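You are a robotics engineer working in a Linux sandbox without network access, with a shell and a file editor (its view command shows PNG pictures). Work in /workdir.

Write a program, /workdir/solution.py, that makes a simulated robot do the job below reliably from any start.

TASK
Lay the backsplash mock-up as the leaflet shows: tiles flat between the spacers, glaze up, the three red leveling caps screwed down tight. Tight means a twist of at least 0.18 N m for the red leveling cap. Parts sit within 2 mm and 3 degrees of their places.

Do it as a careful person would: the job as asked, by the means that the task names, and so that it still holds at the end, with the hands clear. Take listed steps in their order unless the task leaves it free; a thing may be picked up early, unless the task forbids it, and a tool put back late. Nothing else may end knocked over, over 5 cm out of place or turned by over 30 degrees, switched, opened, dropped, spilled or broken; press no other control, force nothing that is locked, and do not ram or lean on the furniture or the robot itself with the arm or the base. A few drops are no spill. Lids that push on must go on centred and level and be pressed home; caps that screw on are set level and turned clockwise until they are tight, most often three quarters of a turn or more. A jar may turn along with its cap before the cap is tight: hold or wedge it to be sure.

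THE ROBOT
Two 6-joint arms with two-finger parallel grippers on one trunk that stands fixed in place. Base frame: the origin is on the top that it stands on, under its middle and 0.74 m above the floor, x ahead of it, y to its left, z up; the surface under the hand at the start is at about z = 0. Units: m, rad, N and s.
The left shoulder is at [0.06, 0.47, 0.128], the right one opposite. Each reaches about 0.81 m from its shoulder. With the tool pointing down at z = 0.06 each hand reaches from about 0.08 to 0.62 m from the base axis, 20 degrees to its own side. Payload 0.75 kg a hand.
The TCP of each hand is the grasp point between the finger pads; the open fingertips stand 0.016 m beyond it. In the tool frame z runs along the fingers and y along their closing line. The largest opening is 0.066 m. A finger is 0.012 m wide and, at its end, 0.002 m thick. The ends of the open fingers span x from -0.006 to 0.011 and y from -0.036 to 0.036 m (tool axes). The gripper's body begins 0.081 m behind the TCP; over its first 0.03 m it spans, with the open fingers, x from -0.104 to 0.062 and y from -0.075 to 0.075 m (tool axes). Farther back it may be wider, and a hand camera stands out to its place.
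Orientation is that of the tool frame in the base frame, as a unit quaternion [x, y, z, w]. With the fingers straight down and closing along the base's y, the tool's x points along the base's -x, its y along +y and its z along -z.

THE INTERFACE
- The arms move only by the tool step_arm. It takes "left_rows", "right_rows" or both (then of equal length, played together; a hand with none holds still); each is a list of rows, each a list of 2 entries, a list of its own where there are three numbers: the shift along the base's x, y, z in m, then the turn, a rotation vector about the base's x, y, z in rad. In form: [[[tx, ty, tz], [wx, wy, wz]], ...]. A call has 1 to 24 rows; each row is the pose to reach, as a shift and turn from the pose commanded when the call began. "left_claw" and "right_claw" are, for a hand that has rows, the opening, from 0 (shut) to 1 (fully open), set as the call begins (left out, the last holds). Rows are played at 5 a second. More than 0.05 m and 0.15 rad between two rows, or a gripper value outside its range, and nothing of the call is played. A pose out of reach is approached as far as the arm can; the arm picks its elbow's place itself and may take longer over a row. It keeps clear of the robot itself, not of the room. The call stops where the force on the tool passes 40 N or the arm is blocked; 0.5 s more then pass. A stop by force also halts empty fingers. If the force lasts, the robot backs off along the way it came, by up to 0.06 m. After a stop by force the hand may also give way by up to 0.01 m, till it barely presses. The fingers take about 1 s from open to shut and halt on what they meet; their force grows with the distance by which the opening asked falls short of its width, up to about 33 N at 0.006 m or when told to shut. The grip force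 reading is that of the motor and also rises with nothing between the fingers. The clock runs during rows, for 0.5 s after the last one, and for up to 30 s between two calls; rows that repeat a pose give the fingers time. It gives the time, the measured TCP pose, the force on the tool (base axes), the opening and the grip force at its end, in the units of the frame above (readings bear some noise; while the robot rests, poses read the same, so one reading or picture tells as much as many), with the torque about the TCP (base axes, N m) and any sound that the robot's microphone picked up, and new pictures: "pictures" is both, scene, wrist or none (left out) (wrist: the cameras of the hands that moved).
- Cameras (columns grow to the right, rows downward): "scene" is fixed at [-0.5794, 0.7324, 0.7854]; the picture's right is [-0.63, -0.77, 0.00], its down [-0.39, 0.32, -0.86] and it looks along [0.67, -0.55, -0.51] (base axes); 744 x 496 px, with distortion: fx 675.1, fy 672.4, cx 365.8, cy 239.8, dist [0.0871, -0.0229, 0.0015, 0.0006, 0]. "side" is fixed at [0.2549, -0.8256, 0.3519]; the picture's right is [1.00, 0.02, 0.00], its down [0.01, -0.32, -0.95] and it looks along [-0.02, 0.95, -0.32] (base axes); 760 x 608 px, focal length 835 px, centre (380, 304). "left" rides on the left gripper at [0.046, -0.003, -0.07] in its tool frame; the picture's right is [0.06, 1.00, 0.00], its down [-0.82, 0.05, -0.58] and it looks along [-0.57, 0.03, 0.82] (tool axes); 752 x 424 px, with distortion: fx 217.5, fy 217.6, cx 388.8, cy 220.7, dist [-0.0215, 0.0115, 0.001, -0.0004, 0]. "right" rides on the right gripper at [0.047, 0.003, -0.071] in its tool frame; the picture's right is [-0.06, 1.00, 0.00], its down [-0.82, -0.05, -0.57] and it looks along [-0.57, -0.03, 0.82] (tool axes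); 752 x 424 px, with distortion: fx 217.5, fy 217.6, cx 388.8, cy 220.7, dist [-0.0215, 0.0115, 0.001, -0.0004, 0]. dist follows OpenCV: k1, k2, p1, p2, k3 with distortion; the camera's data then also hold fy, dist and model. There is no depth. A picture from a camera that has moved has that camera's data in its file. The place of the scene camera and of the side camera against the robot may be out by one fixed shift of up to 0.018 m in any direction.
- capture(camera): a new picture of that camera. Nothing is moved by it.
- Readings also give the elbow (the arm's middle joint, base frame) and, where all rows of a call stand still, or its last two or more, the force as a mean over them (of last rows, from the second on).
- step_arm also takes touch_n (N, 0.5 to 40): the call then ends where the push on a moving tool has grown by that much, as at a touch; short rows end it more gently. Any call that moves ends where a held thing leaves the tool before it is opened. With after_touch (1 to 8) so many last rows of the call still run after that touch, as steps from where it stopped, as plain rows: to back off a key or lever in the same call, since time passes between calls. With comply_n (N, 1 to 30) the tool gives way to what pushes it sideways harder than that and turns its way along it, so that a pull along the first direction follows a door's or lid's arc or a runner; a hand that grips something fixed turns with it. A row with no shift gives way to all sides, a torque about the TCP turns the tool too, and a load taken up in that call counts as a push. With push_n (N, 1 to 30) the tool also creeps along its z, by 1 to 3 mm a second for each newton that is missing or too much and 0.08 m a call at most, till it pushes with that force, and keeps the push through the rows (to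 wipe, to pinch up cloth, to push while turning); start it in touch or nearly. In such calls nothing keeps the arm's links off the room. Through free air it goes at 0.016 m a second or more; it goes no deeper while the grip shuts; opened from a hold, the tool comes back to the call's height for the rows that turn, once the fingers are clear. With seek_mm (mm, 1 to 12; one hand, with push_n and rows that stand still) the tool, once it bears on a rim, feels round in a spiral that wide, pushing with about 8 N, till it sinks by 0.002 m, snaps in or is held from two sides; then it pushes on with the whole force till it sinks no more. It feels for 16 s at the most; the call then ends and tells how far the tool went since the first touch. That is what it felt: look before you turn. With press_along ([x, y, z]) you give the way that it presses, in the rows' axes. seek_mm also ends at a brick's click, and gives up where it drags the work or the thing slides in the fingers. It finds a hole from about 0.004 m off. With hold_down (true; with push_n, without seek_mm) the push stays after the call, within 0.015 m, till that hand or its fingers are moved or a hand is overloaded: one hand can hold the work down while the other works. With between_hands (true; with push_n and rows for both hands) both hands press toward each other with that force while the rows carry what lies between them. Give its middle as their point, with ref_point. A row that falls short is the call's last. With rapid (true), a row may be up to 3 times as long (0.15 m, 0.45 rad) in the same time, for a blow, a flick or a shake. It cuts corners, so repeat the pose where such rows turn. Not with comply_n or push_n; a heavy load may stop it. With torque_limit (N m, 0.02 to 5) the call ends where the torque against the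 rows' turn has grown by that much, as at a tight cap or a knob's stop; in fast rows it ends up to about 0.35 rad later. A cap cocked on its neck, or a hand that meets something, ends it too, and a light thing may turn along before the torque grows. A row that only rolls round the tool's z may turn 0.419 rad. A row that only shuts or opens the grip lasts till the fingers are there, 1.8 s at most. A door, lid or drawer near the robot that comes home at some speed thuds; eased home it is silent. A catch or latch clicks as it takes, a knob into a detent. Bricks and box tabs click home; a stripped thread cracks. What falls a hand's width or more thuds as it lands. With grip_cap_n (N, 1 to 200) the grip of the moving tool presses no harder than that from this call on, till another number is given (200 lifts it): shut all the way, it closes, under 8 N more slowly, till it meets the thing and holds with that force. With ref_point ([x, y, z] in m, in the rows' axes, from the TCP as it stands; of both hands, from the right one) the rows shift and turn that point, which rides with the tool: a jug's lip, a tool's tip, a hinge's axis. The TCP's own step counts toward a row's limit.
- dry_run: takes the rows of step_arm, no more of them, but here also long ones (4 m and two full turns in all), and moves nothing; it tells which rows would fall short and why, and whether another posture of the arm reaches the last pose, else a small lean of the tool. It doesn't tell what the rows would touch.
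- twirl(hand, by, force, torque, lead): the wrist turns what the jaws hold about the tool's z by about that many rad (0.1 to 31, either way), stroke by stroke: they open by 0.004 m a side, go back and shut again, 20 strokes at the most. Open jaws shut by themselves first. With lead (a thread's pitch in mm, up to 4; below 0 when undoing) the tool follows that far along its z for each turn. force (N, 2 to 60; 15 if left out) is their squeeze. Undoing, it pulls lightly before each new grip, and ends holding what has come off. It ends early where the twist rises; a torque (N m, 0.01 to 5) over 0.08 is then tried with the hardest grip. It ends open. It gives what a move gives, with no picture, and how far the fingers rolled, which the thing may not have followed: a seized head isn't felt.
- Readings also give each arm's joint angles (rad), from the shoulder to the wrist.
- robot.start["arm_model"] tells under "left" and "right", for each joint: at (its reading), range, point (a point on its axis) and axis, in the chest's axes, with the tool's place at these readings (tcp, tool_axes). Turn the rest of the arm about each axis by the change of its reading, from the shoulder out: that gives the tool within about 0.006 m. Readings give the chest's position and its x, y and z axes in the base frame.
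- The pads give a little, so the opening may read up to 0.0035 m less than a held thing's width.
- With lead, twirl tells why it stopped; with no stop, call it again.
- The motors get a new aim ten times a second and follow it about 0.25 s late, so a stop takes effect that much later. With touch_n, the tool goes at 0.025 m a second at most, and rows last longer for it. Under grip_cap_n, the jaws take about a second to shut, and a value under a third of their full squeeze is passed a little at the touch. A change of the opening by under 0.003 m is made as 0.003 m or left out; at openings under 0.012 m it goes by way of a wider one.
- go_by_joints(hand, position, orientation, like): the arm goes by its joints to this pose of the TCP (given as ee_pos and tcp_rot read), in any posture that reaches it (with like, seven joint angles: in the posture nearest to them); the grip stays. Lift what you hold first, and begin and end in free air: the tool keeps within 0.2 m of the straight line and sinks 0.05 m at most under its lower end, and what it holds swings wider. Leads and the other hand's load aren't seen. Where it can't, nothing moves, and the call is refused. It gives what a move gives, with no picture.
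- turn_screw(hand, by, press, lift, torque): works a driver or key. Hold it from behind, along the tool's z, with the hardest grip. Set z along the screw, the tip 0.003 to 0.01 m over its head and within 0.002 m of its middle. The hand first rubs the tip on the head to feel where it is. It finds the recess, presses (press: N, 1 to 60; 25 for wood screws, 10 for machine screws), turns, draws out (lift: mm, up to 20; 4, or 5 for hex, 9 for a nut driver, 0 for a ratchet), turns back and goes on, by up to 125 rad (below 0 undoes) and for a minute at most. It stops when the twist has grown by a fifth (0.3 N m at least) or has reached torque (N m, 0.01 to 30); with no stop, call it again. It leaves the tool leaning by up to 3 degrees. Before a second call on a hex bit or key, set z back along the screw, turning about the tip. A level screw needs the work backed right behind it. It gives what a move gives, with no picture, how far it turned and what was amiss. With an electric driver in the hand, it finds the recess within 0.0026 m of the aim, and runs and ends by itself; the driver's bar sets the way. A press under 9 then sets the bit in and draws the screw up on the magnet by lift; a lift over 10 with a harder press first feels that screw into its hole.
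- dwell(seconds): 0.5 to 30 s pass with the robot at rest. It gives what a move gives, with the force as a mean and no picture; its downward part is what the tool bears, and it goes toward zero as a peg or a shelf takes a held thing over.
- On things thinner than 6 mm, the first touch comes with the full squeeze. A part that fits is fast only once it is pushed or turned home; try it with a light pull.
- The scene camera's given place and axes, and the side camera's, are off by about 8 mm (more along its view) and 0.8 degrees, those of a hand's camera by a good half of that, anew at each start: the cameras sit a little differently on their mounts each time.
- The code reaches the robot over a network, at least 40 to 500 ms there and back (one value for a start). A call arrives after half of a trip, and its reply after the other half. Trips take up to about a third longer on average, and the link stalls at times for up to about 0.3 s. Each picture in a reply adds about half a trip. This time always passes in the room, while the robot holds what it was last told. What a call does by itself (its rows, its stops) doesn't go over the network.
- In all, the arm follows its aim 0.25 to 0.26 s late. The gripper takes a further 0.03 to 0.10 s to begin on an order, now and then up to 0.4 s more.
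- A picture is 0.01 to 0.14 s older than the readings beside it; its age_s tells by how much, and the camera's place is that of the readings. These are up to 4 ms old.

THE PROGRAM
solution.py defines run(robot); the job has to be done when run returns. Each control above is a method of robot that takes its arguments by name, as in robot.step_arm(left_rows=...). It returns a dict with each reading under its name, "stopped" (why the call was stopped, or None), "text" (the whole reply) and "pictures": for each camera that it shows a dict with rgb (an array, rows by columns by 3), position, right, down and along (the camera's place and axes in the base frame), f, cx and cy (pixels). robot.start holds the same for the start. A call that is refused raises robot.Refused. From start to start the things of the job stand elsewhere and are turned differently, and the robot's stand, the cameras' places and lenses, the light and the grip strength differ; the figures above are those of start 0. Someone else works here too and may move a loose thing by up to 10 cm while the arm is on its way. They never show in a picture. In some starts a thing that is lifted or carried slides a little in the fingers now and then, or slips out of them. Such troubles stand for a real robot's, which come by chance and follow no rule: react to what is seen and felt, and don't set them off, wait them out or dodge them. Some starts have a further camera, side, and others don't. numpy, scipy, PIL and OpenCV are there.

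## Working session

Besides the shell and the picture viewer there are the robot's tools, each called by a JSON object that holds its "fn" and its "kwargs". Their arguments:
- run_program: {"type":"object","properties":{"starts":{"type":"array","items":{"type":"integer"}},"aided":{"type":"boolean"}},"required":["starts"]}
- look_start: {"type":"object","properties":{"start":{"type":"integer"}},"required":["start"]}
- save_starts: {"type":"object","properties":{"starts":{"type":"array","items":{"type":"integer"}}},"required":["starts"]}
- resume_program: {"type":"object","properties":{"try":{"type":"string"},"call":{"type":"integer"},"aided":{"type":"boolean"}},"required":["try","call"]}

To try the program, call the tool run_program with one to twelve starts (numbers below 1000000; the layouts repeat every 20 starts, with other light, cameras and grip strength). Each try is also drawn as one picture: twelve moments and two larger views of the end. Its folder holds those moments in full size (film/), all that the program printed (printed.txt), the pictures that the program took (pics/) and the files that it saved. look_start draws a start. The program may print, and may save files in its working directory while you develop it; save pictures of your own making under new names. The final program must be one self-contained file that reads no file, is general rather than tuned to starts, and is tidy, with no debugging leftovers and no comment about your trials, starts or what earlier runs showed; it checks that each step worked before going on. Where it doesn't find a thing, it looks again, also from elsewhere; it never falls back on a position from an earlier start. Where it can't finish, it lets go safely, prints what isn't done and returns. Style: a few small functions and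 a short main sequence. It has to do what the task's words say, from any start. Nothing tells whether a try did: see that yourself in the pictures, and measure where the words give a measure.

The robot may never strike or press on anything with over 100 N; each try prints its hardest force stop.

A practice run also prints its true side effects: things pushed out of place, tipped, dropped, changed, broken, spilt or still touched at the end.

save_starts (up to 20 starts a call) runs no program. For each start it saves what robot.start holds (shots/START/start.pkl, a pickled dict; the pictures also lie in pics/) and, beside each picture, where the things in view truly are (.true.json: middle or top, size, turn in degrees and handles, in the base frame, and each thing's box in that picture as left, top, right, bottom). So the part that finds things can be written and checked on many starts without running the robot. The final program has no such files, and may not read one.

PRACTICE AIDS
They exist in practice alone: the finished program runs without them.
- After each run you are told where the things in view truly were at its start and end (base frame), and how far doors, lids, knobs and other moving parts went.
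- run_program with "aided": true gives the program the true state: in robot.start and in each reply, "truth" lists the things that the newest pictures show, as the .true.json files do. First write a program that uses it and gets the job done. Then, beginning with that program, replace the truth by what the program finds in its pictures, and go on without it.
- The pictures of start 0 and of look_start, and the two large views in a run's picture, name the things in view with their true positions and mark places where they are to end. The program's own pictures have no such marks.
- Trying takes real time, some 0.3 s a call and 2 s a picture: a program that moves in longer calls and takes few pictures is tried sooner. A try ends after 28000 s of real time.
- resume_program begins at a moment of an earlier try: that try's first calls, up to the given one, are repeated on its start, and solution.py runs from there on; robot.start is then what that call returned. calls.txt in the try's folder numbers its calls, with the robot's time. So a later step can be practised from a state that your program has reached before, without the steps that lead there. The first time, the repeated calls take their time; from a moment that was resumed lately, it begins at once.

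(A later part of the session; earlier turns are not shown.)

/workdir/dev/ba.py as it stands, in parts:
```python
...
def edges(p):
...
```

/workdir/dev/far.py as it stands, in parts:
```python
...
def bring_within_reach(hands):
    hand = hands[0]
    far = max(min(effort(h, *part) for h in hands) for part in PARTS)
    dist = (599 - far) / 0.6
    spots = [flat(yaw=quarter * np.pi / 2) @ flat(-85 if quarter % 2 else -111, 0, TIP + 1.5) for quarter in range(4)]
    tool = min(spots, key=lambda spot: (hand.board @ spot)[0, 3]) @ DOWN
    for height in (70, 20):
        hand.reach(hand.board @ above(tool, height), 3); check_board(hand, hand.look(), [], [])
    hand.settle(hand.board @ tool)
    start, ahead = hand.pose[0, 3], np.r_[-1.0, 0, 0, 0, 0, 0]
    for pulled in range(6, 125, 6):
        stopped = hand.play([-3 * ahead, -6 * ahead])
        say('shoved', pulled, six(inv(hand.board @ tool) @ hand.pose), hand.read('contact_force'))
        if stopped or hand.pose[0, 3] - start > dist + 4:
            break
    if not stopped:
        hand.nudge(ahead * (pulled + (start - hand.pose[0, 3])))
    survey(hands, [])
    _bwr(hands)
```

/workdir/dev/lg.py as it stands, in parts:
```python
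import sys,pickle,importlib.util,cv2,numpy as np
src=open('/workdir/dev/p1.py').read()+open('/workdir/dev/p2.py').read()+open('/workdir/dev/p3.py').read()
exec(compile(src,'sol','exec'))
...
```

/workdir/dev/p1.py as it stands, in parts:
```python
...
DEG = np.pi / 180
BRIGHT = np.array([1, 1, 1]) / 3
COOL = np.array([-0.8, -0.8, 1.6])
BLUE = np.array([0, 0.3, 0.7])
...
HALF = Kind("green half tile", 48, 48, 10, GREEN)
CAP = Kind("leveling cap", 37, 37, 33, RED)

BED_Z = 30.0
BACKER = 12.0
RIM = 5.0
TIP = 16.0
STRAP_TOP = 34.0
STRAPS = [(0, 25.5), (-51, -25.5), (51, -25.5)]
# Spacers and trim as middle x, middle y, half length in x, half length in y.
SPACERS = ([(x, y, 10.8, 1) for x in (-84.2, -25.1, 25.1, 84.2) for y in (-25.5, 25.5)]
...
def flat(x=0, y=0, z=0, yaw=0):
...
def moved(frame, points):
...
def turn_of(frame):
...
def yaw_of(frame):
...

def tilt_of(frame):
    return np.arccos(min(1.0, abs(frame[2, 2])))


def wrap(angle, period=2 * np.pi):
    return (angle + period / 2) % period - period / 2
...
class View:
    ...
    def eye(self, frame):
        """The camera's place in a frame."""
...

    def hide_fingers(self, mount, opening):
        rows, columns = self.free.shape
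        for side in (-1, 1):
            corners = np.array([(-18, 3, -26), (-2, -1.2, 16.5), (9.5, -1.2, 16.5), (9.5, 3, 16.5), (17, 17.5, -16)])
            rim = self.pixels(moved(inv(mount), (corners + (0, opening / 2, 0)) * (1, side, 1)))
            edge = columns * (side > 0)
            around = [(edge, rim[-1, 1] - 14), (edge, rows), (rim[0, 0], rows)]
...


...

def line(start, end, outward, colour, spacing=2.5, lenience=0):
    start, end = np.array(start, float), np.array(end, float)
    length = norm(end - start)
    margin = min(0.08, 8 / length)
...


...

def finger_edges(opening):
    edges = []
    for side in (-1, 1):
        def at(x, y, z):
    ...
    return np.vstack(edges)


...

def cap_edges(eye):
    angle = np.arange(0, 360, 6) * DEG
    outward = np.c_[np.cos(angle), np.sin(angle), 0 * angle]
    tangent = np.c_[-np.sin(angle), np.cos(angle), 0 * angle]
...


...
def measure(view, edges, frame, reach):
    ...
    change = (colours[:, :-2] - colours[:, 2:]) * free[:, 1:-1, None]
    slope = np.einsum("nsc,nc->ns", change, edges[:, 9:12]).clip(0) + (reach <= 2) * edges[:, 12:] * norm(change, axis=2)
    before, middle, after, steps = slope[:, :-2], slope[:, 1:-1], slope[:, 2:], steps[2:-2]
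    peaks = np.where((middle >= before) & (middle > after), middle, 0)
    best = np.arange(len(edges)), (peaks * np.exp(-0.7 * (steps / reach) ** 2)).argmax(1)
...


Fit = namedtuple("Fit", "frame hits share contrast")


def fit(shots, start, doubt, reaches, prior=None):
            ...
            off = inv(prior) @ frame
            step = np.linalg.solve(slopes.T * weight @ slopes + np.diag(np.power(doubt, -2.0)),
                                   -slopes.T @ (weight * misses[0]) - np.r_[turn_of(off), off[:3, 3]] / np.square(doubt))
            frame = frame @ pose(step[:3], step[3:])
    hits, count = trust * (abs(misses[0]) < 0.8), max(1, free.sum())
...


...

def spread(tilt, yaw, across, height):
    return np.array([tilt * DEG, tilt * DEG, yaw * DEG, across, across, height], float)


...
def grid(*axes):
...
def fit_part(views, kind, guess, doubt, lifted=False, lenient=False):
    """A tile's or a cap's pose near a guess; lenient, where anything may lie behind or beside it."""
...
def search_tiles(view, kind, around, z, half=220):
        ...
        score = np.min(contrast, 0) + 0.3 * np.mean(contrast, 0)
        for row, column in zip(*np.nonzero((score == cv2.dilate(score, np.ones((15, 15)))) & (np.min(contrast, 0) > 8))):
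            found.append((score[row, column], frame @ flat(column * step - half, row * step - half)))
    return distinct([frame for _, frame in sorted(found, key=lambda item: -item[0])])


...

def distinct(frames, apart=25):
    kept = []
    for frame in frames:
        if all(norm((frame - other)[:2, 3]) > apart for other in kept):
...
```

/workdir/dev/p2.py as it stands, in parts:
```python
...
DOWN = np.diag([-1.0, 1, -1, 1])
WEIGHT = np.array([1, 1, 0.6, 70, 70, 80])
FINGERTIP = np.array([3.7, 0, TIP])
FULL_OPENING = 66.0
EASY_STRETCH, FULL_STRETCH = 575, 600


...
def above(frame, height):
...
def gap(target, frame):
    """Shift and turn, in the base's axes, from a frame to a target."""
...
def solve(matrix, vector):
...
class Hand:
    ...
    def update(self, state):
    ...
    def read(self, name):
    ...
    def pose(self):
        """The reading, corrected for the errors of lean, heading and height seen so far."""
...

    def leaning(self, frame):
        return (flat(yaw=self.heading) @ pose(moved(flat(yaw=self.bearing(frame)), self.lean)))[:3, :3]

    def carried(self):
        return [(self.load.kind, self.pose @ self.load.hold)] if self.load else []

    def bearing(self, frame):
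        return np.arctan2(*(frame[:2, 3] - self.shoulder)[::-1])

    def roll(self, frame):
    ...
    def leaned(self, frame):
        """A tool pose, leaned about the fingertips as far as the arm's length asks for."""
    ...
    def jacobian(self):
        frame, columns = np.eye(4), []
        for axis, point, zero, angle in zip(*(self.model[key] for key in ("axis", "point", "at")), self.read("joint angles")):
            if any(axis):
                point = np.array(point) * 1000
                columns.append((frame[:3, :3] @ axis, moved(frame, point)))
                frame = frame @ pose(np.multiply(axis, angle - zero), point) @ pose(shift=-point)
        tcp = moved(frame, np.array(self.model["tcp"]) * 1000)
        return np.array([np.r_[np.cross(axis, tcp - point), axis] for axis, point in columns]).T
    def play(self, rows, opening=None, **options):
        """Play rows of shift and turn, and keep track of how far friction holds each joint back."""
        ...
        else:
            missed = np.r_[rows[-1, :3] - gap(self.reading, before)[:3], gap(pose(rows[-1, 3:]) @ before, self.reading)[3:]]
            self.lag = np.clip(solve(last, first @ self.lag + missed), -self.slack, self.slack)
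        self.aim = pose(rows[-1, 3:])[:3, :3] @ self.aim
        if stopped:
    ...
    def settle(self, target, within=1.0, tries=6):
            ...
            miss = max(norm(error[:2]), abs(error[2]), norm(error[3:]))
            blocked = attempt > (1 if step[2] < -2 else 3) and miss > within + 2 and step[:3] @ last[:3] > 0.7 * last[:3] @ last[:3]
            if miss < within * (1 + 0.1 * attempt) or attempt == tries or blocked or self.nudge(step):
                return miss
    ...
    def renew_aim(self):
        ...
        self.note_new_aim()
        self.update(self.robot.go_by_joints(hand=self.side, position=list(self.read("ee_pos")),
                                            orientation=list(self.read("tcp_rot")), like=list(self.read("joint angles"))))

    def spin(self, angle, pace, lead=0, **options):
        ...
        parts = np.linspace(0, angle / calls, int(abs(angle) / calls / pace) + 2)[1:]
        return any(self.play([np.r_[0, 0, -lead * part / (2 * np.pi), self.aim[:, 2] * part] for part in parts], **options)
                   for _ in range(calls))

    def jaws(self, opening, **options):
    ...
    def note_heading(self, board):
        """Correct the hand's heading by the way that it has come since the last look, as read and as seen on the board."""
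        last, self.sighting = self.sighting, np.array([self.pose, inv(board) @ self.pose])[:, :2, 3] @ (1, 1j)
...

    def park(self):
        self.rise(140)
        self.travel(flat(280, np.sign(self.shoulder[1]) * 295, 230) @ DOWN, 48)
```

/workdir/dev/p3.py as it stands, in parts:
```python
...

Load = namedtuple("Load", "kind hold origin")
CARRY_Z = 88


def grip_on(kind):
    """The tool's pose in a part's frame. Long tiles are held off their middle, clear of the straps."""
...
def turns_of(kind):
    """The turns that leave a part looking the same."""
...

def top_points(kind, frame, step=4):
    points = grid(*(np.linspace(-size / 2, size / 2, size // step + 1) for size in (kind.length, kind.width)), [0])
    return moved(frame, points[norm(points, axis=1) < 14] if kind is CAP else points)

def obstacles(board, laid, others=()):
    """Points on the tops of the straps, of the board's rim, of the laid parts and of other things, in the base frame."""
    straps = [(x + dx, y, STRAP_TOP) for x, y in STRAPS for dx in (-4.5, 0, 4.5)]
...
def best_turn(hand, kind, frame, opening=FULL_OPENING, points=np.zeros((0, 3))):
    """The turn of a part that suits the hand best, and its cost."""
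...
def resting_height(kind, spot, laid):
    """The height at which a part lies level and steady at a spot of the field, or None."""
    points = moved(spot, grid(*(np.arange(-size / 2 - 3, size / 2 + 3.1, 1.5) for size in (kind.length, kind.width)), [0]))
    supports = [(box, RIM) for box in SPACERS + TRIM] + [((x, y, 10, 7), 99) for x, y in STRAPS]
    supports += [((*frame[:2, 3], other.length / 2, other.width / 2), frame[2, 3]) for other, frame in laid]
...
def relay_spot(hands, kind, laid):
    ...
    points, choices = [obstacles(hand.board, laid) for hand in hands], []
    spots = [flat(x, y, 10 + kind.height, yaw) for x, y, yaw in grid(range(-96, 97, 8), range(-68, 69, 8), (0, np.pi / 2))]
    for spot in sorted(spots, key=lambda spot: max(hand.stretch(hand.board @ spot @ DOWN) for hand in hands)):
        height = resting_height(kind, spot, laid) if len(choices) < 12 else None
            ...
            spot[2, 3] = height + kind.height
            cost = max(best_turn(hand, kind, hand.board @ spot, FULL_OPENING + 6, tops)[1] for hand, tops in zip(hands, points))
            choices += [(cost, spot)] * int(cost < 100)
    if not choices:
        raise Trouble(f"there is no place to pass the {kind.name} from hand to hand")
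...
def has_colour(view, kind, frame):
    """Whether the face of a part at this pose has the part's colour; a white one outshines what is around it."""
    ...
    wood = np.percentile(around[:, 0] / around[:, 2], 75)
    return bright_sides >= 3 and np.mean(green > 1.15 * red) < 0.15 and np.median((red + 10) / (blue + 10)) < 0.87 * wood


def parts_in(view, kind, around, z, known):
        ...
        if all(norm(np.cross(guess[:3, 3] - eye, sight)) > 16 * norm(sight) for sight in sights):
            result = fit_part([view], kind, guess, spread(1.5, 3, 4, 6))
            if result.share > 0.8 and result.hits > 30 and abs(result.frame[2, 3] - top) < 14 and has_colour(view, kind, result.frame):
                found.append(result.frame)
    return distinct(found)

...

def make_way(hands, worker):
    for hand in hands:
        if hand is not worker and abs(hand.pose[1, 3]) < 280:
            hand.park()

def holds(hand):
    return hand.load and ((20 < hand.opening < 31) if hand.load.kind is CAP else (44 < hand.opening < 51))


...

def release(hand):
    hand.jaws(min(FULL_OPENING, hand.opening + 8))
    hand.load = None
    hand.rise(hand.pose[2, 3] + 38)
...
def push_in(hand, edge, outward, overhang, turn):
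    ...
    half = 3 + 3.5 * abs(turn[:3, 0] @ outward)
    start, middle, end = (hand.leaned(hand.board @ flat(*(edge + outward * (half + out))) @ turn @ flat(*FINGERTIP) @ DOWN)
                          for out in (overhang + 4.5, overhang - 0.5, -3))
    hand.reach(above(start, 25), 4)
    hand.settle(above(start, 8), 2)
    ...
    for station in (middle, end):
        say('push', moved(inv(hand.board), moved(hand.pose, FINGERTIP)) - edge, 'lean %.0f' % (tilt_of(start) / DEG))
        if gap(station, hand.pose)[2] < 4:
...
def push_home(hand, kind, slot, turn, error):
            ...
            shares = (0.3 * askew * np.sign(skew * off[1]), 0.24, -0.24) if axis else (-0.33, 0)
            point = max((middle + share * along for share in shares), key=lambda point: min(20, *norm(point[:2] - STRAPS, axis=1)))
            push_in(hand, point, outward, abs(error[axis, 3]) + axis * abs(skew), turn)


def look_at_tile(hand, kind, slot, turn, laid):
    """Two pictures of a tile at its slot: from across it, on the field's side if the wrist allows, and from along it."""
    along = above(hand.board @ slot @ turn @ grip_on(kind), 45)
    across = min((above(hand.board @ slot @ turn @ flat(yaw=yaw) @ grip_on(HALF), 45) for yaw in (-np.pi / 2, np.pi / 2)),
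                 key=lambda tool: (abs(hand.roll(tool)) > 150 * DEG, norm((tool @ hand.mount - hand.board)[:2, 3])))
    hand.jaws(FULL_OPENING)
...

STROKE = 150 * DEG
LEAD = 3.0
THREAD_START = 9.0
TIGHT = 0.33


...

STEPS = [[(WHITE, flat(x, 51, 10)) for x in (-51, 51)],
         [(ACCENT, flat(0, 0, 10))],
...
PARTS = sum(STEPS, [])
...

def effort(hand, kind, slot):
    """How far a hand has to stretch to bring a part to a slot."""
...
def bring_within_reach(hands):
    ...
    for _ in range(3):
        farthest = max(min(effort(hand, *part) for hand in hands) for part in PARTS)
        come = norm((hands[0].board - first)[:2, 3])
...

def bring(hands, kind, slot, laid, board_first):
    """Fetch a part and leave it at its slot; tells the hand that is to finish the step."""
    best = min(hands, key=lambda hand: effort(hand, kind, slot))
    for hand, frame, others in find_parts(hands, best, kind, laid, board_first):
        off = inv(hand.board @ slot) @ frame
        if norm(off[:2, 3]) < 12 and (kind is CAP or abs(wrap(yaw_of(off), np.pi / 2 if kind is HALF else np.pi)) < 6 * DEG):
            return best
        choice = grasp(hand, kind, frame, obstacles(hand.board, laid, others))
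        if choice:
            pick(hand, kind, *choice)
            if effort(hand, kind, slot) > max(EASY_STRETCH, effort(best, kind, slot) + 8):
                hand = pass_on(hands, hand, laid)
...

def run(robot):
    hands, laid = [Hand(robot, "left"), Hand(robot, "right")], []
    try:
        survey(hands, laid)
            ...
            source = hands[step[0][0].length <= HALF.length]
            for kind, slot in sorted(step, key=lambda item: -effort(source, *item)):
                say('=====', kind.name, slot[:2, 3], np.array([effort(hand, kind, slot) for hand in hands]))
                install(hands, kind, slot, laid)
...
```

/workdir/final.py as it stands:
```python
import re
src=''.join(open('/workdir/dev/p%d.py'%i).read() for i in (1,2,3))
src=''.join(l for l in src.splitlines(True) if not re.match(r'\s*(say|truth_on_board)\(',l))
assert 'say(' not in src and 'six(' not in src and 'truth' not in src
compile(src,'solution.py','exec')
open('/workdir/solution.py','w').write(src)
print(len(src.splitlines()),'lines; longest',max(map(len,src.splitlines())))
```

```bash
cd /workdir && cat > /tmp/tidy.py <<'EOF'
def edit(p,*pairs):
    s=open(p).read()
    for a,b in pairs:
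        assert s.count(a)==1,(p,s.count(a),a)
        s=s.replace(a,b)
    open(p,'w').write(s)
edit('dev/p1.py',
('''def tilt_of(frame):
    return np.arccos(min(1.0, abs(frame[2, 2])))


''',''),
('''    slope = np.einsum("nsc,nc->ns", change, edges[:, 9:12]).clip(0) + (reach <= 2) * edges[:, 12:] * norm(change, axis=2)
''','''    slope = np.einsum("nsc,nc->ns", change, edges[:, 9:12]).clip(0)
    slope += (reach <= 2) * edges[:, 12:] * norm(change, axis=2)
'''),
('''            step = np.linalg.solve(slopes.T * weight @ slopes + np.diag(np.power(doubt, -2.0)),
                                   -slopes.T @ (weight * misses[0]) - np.r_[turn_of(off), off[:3, 3]] / np.square(doubt))
''','''            pull = slopes.T @ (weight * misses[0]) + np.r_[turn_of(off), off[:3, 3]] / np.square(doubt)
            step = np.linalg.solve(slopes.T * weight @ slopes + np.diag(np.power(doubt, -2.0)), -pull)
'''),
('''        for row, column in zip(*np.nonzero((score == cv2.dilate(score, np.ones((15, 15)))) & (np.min(contrast, 0) > 8))):
''','''        peaks = (score == cv2.dilate(score, np.ones((15, 15)))) & (np.min(contrast, 0) > 8)
        for row, column in np.argwhere(peaks):
'''),
('''lenience=0):
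    start, end =''','''lenience=0):
    """The edge points along a straight edge, short of its ends."""
    start, end ='''),
('''def finger_edges(opening):
''','''def finger_edges(opening):
    """The outlines of the two dark fingers, in the tool's frame."""
'''),
('''def cap_edges(eye):
''','''def cap_edges(eye):
    """The hole in a cap's top, and the rim of its foot where the top does not hide it."""
'''),
('''def distinct(frames, apart=25):
''','''def distinct(frames, apart=25):
    """The frames without those that lie near an earlier one."""
'''),
('''    def hide_fingers(self, mount, opening):
''','''    def hide_fingers(self, mount, opening):
        """Mask the part of the picture that the fingers cover."""
'''),
('''def spread(tilt, yaw, across, height):
''','''def spread(tilt, yaw, across, height):
    """The doubt about a pose, from degrees of tilt and yaw and from mm across and in height."""
'''),
('''Fit = namedtuple("Fit", "frame hits share contrast")
''','''# A fitted frame, how many edge points it lays on edges, their share of those in view, and their contrast.
Fit = namedtuple("Fit", "frame hits share contrast")
'''),
('''BRIGHT = np.array([1, 1, 1]) / 3
''','''
# Weights of red, green and blue that bring out a colour.
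BRIGHT = np.array([1, 1, 1]) / 3
'''),
('''BED_Z = 30.0
BACKER = 12.0
RIM = 5.0
TIP = 16.0
STRAP_TOP = 34.0
''','''TIP = 16.0  # from the TCP to the fingertips
BED_Z = 30.0  # the bed's height in the base frame
BACKER = 12.0  # the grey board's thickness
RIM = 5.0  # the height of spacers and trim over the bed
STRAP_TOP = 34.0  # the height of the threaded straps over the bed
'''),
('''# Spacers and trim as middle x''','''# Rectangles on the bed, as middle x'''),
)
edit('dev/p2.py',
('''WEIGHT = np.array([1, 1, 0.6, 70, 70, 80])
''','''WEIGHT = np.array([1, 1, 0.6, 70, 70, 80])  # how much each shift and turn counts in a miss
'''),
('''EASY_STRETCH, FULL_STRETCH = 575, 600
''','''EASY_STRETCH, FULL_STRETCH = 575, 600  # from the shoulder to the wrist
'''),
('''        frame, columns = np.eye(4), []
        for axis, point, zero, angle in zip(*(self.model[key] for key in ("axis", "point", "at")), self.read("joint angles")):
            if any(axis):
                point = np.array(point) * 1000
                columns.append((frame[:3, :3] @ axis, moved(frame, point)))
                frame = frame @ pose(np.multiply(axis, angle - zero), point) @ pose(shift=-point)
''','''        """The tool's shift and turn for a turn of each joint."""
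        frame, columns, angles = np.eye(4), [], self.read("joint angles") - self.model["at"]
        for axis, point, angle in zip(self.model["axis"], np.array(self.model["point"]) * 1000, angles):
            if any(axis):
                columns.append((frame[:3, :3] @ axis, moved(frame, point)))
                frame = frame @ pose(np.multiply(axis, angle), point) @ pose(shift=-point)
'''),
('''            missed = np.r_[rows[-1, :3] - gap(self.reading, before)[:3], gap(pose(rows[-1, 3:]) @ before, self.reading)[3:]]
''','''            missed = np.r_[rows[-1, :3] - gap(self.reading, before)[:3],
                           gap(pose(rows[-1, 3:]) @ before, self.reading)[3:]]
'''),
('''            blocked = attempt > (1 if step[2] < -2 else 3) and miss > within + 2 and step[:3] @ last[:3] > 0.7 * last[:3] @ last[:3]
''','''            no_nearer = miss > within + 2 and step[:3] @ last[:3] > 0.7 * last[:3] @ last[:3]
            blocked = no_nearer and attempt > (1 if step[2] < -2 else 3)
'''),
('''        self.update(self.robot.go_by_joints(hand=self.side, position=list(self.read("ee_pos")),
                                            orientation=list(self.read("tcp_rot")), like=list(self.read("joint angles"))))
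''','''        position, orientation, angles = (list(self.read(name)) for name in ("ee_pos", "tcp_rot", "joint angles"))
        self.update(self.robot.go_by_joints(hand=self.side, position=position, orientation=orientation, like=angles))
'''),
('''        return any(self.play([np.r_[0, 0, -lead * part / (2 * np.pi), self.aim[:, 2] * part] for part in parts], **options)
                   for _ in range(calls))
''','''        rows = np.outer(parts, np.r_[0, 0, -lead / (2 * np.pi), self.aim[:, 2]])
        return any(self.play(rows, **options) for _ in range(calls))
'''),
('''"""Correct the hand's heading by the way that it has come since the last look, as read and as seen on the board."""''',
 '''"""Correct the hand's heading by the way it has come since the last look, as read and as seen."""'''),
('''    def carried(self):
''','''    def carried(self):
        """The held part, if any, as a list of (kind, frame)."""
'''),
('''    def bearing(self, frame):
''','''    def bearing(self, frame):
        """The direction from the shoulder to a pose."""
'''),
('''    def leaning(self, frame):
''','''    def leaning(self, frame):
        """The turn from a read orientation to the true one; the lean swings round with the arm."""
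'''),
('''    def park(self):
''','''    def park(self):
        """Wait high up on the hand's own side."""
'''),
)
edit('dev/p3.py',
('''"""Points on the tops of the straps, of the board's rim, of the laid parts and of other things, in the base frame."""''',
 '''"""Points on top of the straps, the board's rim, the laid parts and other things, in the base frame."""'''),
('''    points = moved(spot, grid(*(np.arange(-size / 2 - 3, size / 2 + 3.1, 1.5) for size in (kind.length, kind.width)), [0]))
''','''    spans = [np.arange(-size / 2 - 3, size / 2 + 3.1, 1.5) for size in (kind.length, kind.width)]
    points = moved(spot, grid(*spans, [0]))
'''),
('''    spots = [flat(x, y, 10 + kind.height, yaw) for x, y, yaw in grid(range(-96, 97, 8), range(-68, 69, 8), (0, np.pi / 2))]
''','''    spots = [flat(*spot) for spot in grid(range(-96, 97, 8), range(-68, 69, 8), [10 + kind.height], (0, np.pi / 2))]
'''),
('''            cost = max(best_turn(hand, kind, hand.board @ spot, FULL_OPENING + 6, tops)[1] for hand, tops in zip(hands, points))
''','''            cost = max(best_turn(hand, kind, hand.board @ spot, FULL_OPENING + 6, tops)[1]
                       for hand, tops in zip(hands, points))
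'''),
('''    return bright_sides >= 3 and np.mean(green > 1.15 * red) < 0.15 and np.median((red + 10) / (blue + 10)) < 0.87 * wood
''','''    neutral = np.mean(green > 1.15 * red) < 0.15 and np.median((red + 10) / (blue + 10)) < 0.87 * wood
    return bright_sides >= 3 and neutral
'''),
('''            result = fit_part([view], kind, guess, spread(1.5, 3, 4, 6))
            if result.share > 0.8 and result.hits > 30 and abs(result.frame[2, 3] - top) < 14 and has_colour(view, kind, result.frame):
                found.append(result.frame)
''','''            frame, hits, share, _ = fit_part([view], kind, guess, spread(1.5, 3, 4, 6))
            if share > 0.8 and hits > 30 and abs(frame[2, 3] - top) < 14 and has_colour(view, kind, frame):
                found.append(frame)
'''),
('''    start, middle, end = (hand.leaned(hand.board @ flat(*(edge + outward * (half + out))) @ turn @ flat(*FINGERTIP) @ DOWN)
                          for out in (overhang + 4.5, overhang - 0.5, -3))
''','''    tips = [flat(*(edge + outward * (half + out))) @ turn for out in (overhang + 4.5, overhang - 0.5, -3)]
    start, middle, end = (hand.leaned(hand.board @ tip @ flat(*FINGERTIP) @ DOWN) for tip in tips)
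'''),
(", 'lean %.0f' % (tilt_of(start) / DEG))",")"),
('''            point = max((middle + share * along for share in shares), key=lambda point: min(20, *norm(point[:2] - STRAPS, axis=1)))
''','''            point = max((middle + share * along for share in shares),
                        key=lambda point: min(20, *norm(point[:2] - STRAPS, axis=1)))
'''),
('''"""Two pictures of a tile at its slot: from across it, on the field's side if the wrist allows, and from along it."""''',
 '''"""Two pictures of a tile at its slot: from across it (the field's side, if the wrist allows) and along it."""'''),
('''    along = above(hand.board @ slot @ turn @ grip_on(kind), 45)
    across = min((above(hand.board @ slot @ turn @ flat(yaw=yaw) @ grip_on(HALF), 45) for yaw in (-np.pi / 2, np.pi / 2)),
''','''    over = above(hand.board @ slot @ turn, 45)
    along = over @ grip_on(kind)
    across = min((over @ flat(yaw=yaw) @ grip_on(HALF) for yaw in (-np.pi / 2, np.pi / 2)),
'''),
('''        off = inv(hand.board @ slot) @ frame
        if norm(off[:2, 3]) < 12 and (kind is CAP or abs(wrap(yaw_of(off), np.pi / 2 if kind is HALF else np.pi)) < 6 * DEG):
            return best
''','''        if is_at(kind, frame, hand.board @ slot):
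            return best
'''),
('''def bring(hands''','''def is_at(kind, frame, place):
    """Whether a part lies near enough to a place to be pushed or screwed home from there."""
    off = inv(place) @ frame
    askew = abs(wrap(yaw_of(off), 2 * np.pi / len(turns_of(kind))))
    return norm(off[:2, 3]) < 12 and (kind is CAP or askew < 6 * DEG)


def bring(hands'''),
('def effort(hand, kind, slot):','def effort(hand, slot):'),
('min(effort(hand, *part) for hand in hands) for part in PARTS','min(effort(hand, slot) for hand in hands) for _, slot in PARTS'),
('key=lambda hand: effort(hand, kind, slot))','key=lambda hand: effort(hand, slot))'),
('if effort(hand, kind, slot) > max(EASY_STRETCH, effort(best, kind, slot) + 8):','if effort(hand, slot) > max(EASY_STRETCH, effort(best, slot) + 8):'),
('key=lambda item: -effort(source, *item))','key=lambda part: -effort(source, part[1]))'),
('np.array([effort(hand, kind, slot) for hand in hands])','np.array([effort(hand, slot) for hand in hands])'),
('''def run(robot):
''','''def run(robot):
    """Fit the parts in the leaflet's order; within a step, first the slot that is farthest from the parts' side."""
'''),
('''STEPS = [[''','''# The leaflet's steps: the white row far from the label, the green row, the white row at the label, the caps.
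STEPS = [['''),
('''STROKE = 150 * DEG
LEAD = 3.0
THREAD_START = 9.0
TIGHT = 0.33
''','''STROKE = 150 * DEG  # the wrist's roll to either side
LEAD = 3.0
THREAD_START = 9.0  # a cap's height over the tiles where it meets the thread
TIGHT = 0.33  # N m as read: the 0.18 asked for, and a margin for the wrist's friction
'''),
('''Load = namedtuple("Load", "kind hold origin")
CARRY_Z = 88
''','''# A held part: its kind, its pose in the tool's frame, and where it was taken.
Load = namedtuple("Load", "kind hold origin")
CARRY_Z = 88  # the height of a carried part's bottom
'''),
('''def make_way(hands, worker):
''','''def make_way(hands, worker):
    """Get the other hand out of the middle."""
'''),
('''def holds(hand):
''','''def holds(hand):
    """Whether the opening fits the part that the hand should hold."""
'''),
('''def release(hand):
''','''def release(hand):
    """Let go with little room to the sides, and open fully only above the straps."""
'''),
('''def top_points(kind, frame, step=4):
''','''def top_points(kind, frame, step=4):
    """Points all over the top of a part."""
'''),
)
edit('dev/far.py',('min(effort(h, *part) for h in hands) for part in PARTS','min(effort(h, slot) for h in hands) for _, slot in PARTS'))
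EOF
python /tmp/tidy.py && python final.py && awk 'length>120 {print FNR": "$0}' solution.py; sed -n '/^# -* the job/,$p' solution.py
```

```text
1266 lines; longest 120
# ---------------------------------------------------------------- the job

# The leaflet's steps: the white row far from the label, the green row, the white row at the label, the caps.
STEPS = [[(WHITE, flat(x, 51, 10)) for x in (-51, 51)],
         [(ACCENT, flat(0, 0, 10))],
         [(HALF, flat(x, 0, 10)) for x in (-76.5, 76.5)],
         [(WHITE, flat(x, -51, 10)) for x in (-51, 51)],
         [(CAP, flat(x, y, 10 + CAP.height)) for x, y in STRAPS]]
PARTS = sum(STEPS, [])
ATTEMPTS = 6


def effort(hand, slot):
    """How far a hand has to stretch to bring a part to a slot."""
    return hand.stretch(above(hand.board @ slot @ DOWN, 20))


def pull_board(hand, distance):
    """Pull the board toward the robot, with the open fingertips behind its near trim."""
    spots = [flat(yaw=quarter * np.pi / 2) @ flat(-62 if quarter % 2 else -88, 0, TIP + 1.5) for quarter in range(4)]
    tool = min(spots, key=lambda spot: (hand.board @ spot)[0, 3]) @ DOWN
    for height in (70, 20):
        hand.reach(hand.board @ above(tool, height), 3)
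        if not check_board(hand, hand.look(), [], []):
            return
    hand.settle(hand.board @ tool)
    start, back = hand.pose[0, 3], np.r_[-1.0, 0, 0, 0, 0, 0]
    for pulled in range(6, 85, 6):
        if hand.play([3 * back, 6 * back]):
            return
        come = start - hand.pose[0, 3]
        if come > distance + 4:
            break
    hand.nudge(back * (come - pulled))


def bring_within_reach(hands):
    """Where a slot lies beyond both arms, draw the board some three centimetres nearer."""
    first = hands[0].board
    for _ in range(3):
        farthest = max(min(effort(hand, slot) for hand in hands) for _, slot in PARTS)
        come = norm((hands[0].board - first)[:2, 3])
        if farthest < FULL_STRETCH or come > 22:
            return
        pull_board(hands[0], 30 - come)
        survey(hands, [])


def put_back(hand):
    """Return a held part to where it was taken, and get the hand clear."""
    if hand.load:
        hand.jaws(0)
    if holds(hand):
        origin = hand.load.origin @ inv(hand.load.hold)
        hand.rise(CARRY_Z + hand.load.kind.height + 10)
        hand.reach(above(origin, 70), 4, 30)
        hand.settle(above(origin, 10), 2)
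        hand.settle(above(origin, 1), 1.5, 3)
    hand.load = None
    hand.jaws(min(FULL_OPENING, hand.opening + 8))
    hand.rise(120)
    hand.jaws(FULL_OPENING)


def is_at(kind, frame, place):
    """Whether a part lies near enough to a place to be pushed or screwed home from there."""
    off = inv(place) @ frame
    askew = abs(wrap(yaw_of(off), 2 * np.pi / len(turns_of(kind))))
    return norm(off[:2, 3]) < 12 and (kind is CAP or askew < 6 * DEG)


def bring(hands, kind, slot, laid, board_first):
    """Fetch a part and leave it at its slot; tells the hand that is to finish the step."""
    best = min(hands, key=lambda hand: effort(hand, slot))
    for hand, frame, others in find_parts(hands, best, kind, laid, board_first):
        if is_at(kind, frame, hand.board @ slot):
            return best
        choice = grasp(hand, kind, frame, obstacles(hand.board, laid, others))
        if choice:
            pick(hand, kind, *choice)
            if effort(hand, slot) > max(EASY_STRETCH, effort(best, slot) + 8):
                hand = pass_on(hands, hand, laid)
            (set_cap if kind is CAP else set_tile)(hand, slot, laid)
            return hand
    raise Trouble(f"no loose {kind.name} is to be seen within reach")


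def install(hands, kind, slot, laid):
    """Fit a part at its slot. After a mishap, put down what is held, look round and take the step up again."""
    hand, reason = None, f"the {kind.name} does not stay at its place"
    for attempt in range(ATTEMPTS):
        try:
            if attempt:
                for each in hands:
                    put_back(each)
                survey(hands, laid)
            hand = hand or bring(hands, kind, slot, laid, attempt % 3 > 0)
            make_way(hands, hand)
            if (screw_down if kind is CAP else seat_tile)(hand, kind, slot, laid):
                return laid.append((kind, slot))
            hand = None
        except (Trouble, hands[0].robot.Refused) as trouble:
            reason = trouble
    raise Trouble(reason)


def run(robot):
    """Fit the parts in the leaflet's order; within a step, first the slot that is farthest from the parts' side."""
    hands, laid = [Hand(robot, "left"), Hand(robot, "right")], []
    try:
        survey(hands, laid)
        bring_within_reach(hands)
        for step in STEPS:
            source = hands[step[0][0].length <= HALF.length]
            for kind, slot in sorted(step, key=lambda part: -effort(source, part[1])):
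                install(hands, kind, slot, laid)
    except (Trouble, robot.Refused) as trouble:
        print("Not done:", ", ".join(kind.name for kind, _ in PARTS[len(laid):]), "-", trouble)
    for hand in hands:
        with contextlib.suppress(Trouble, robot.Refused):
            put_back(hand)
            hand.park()
```

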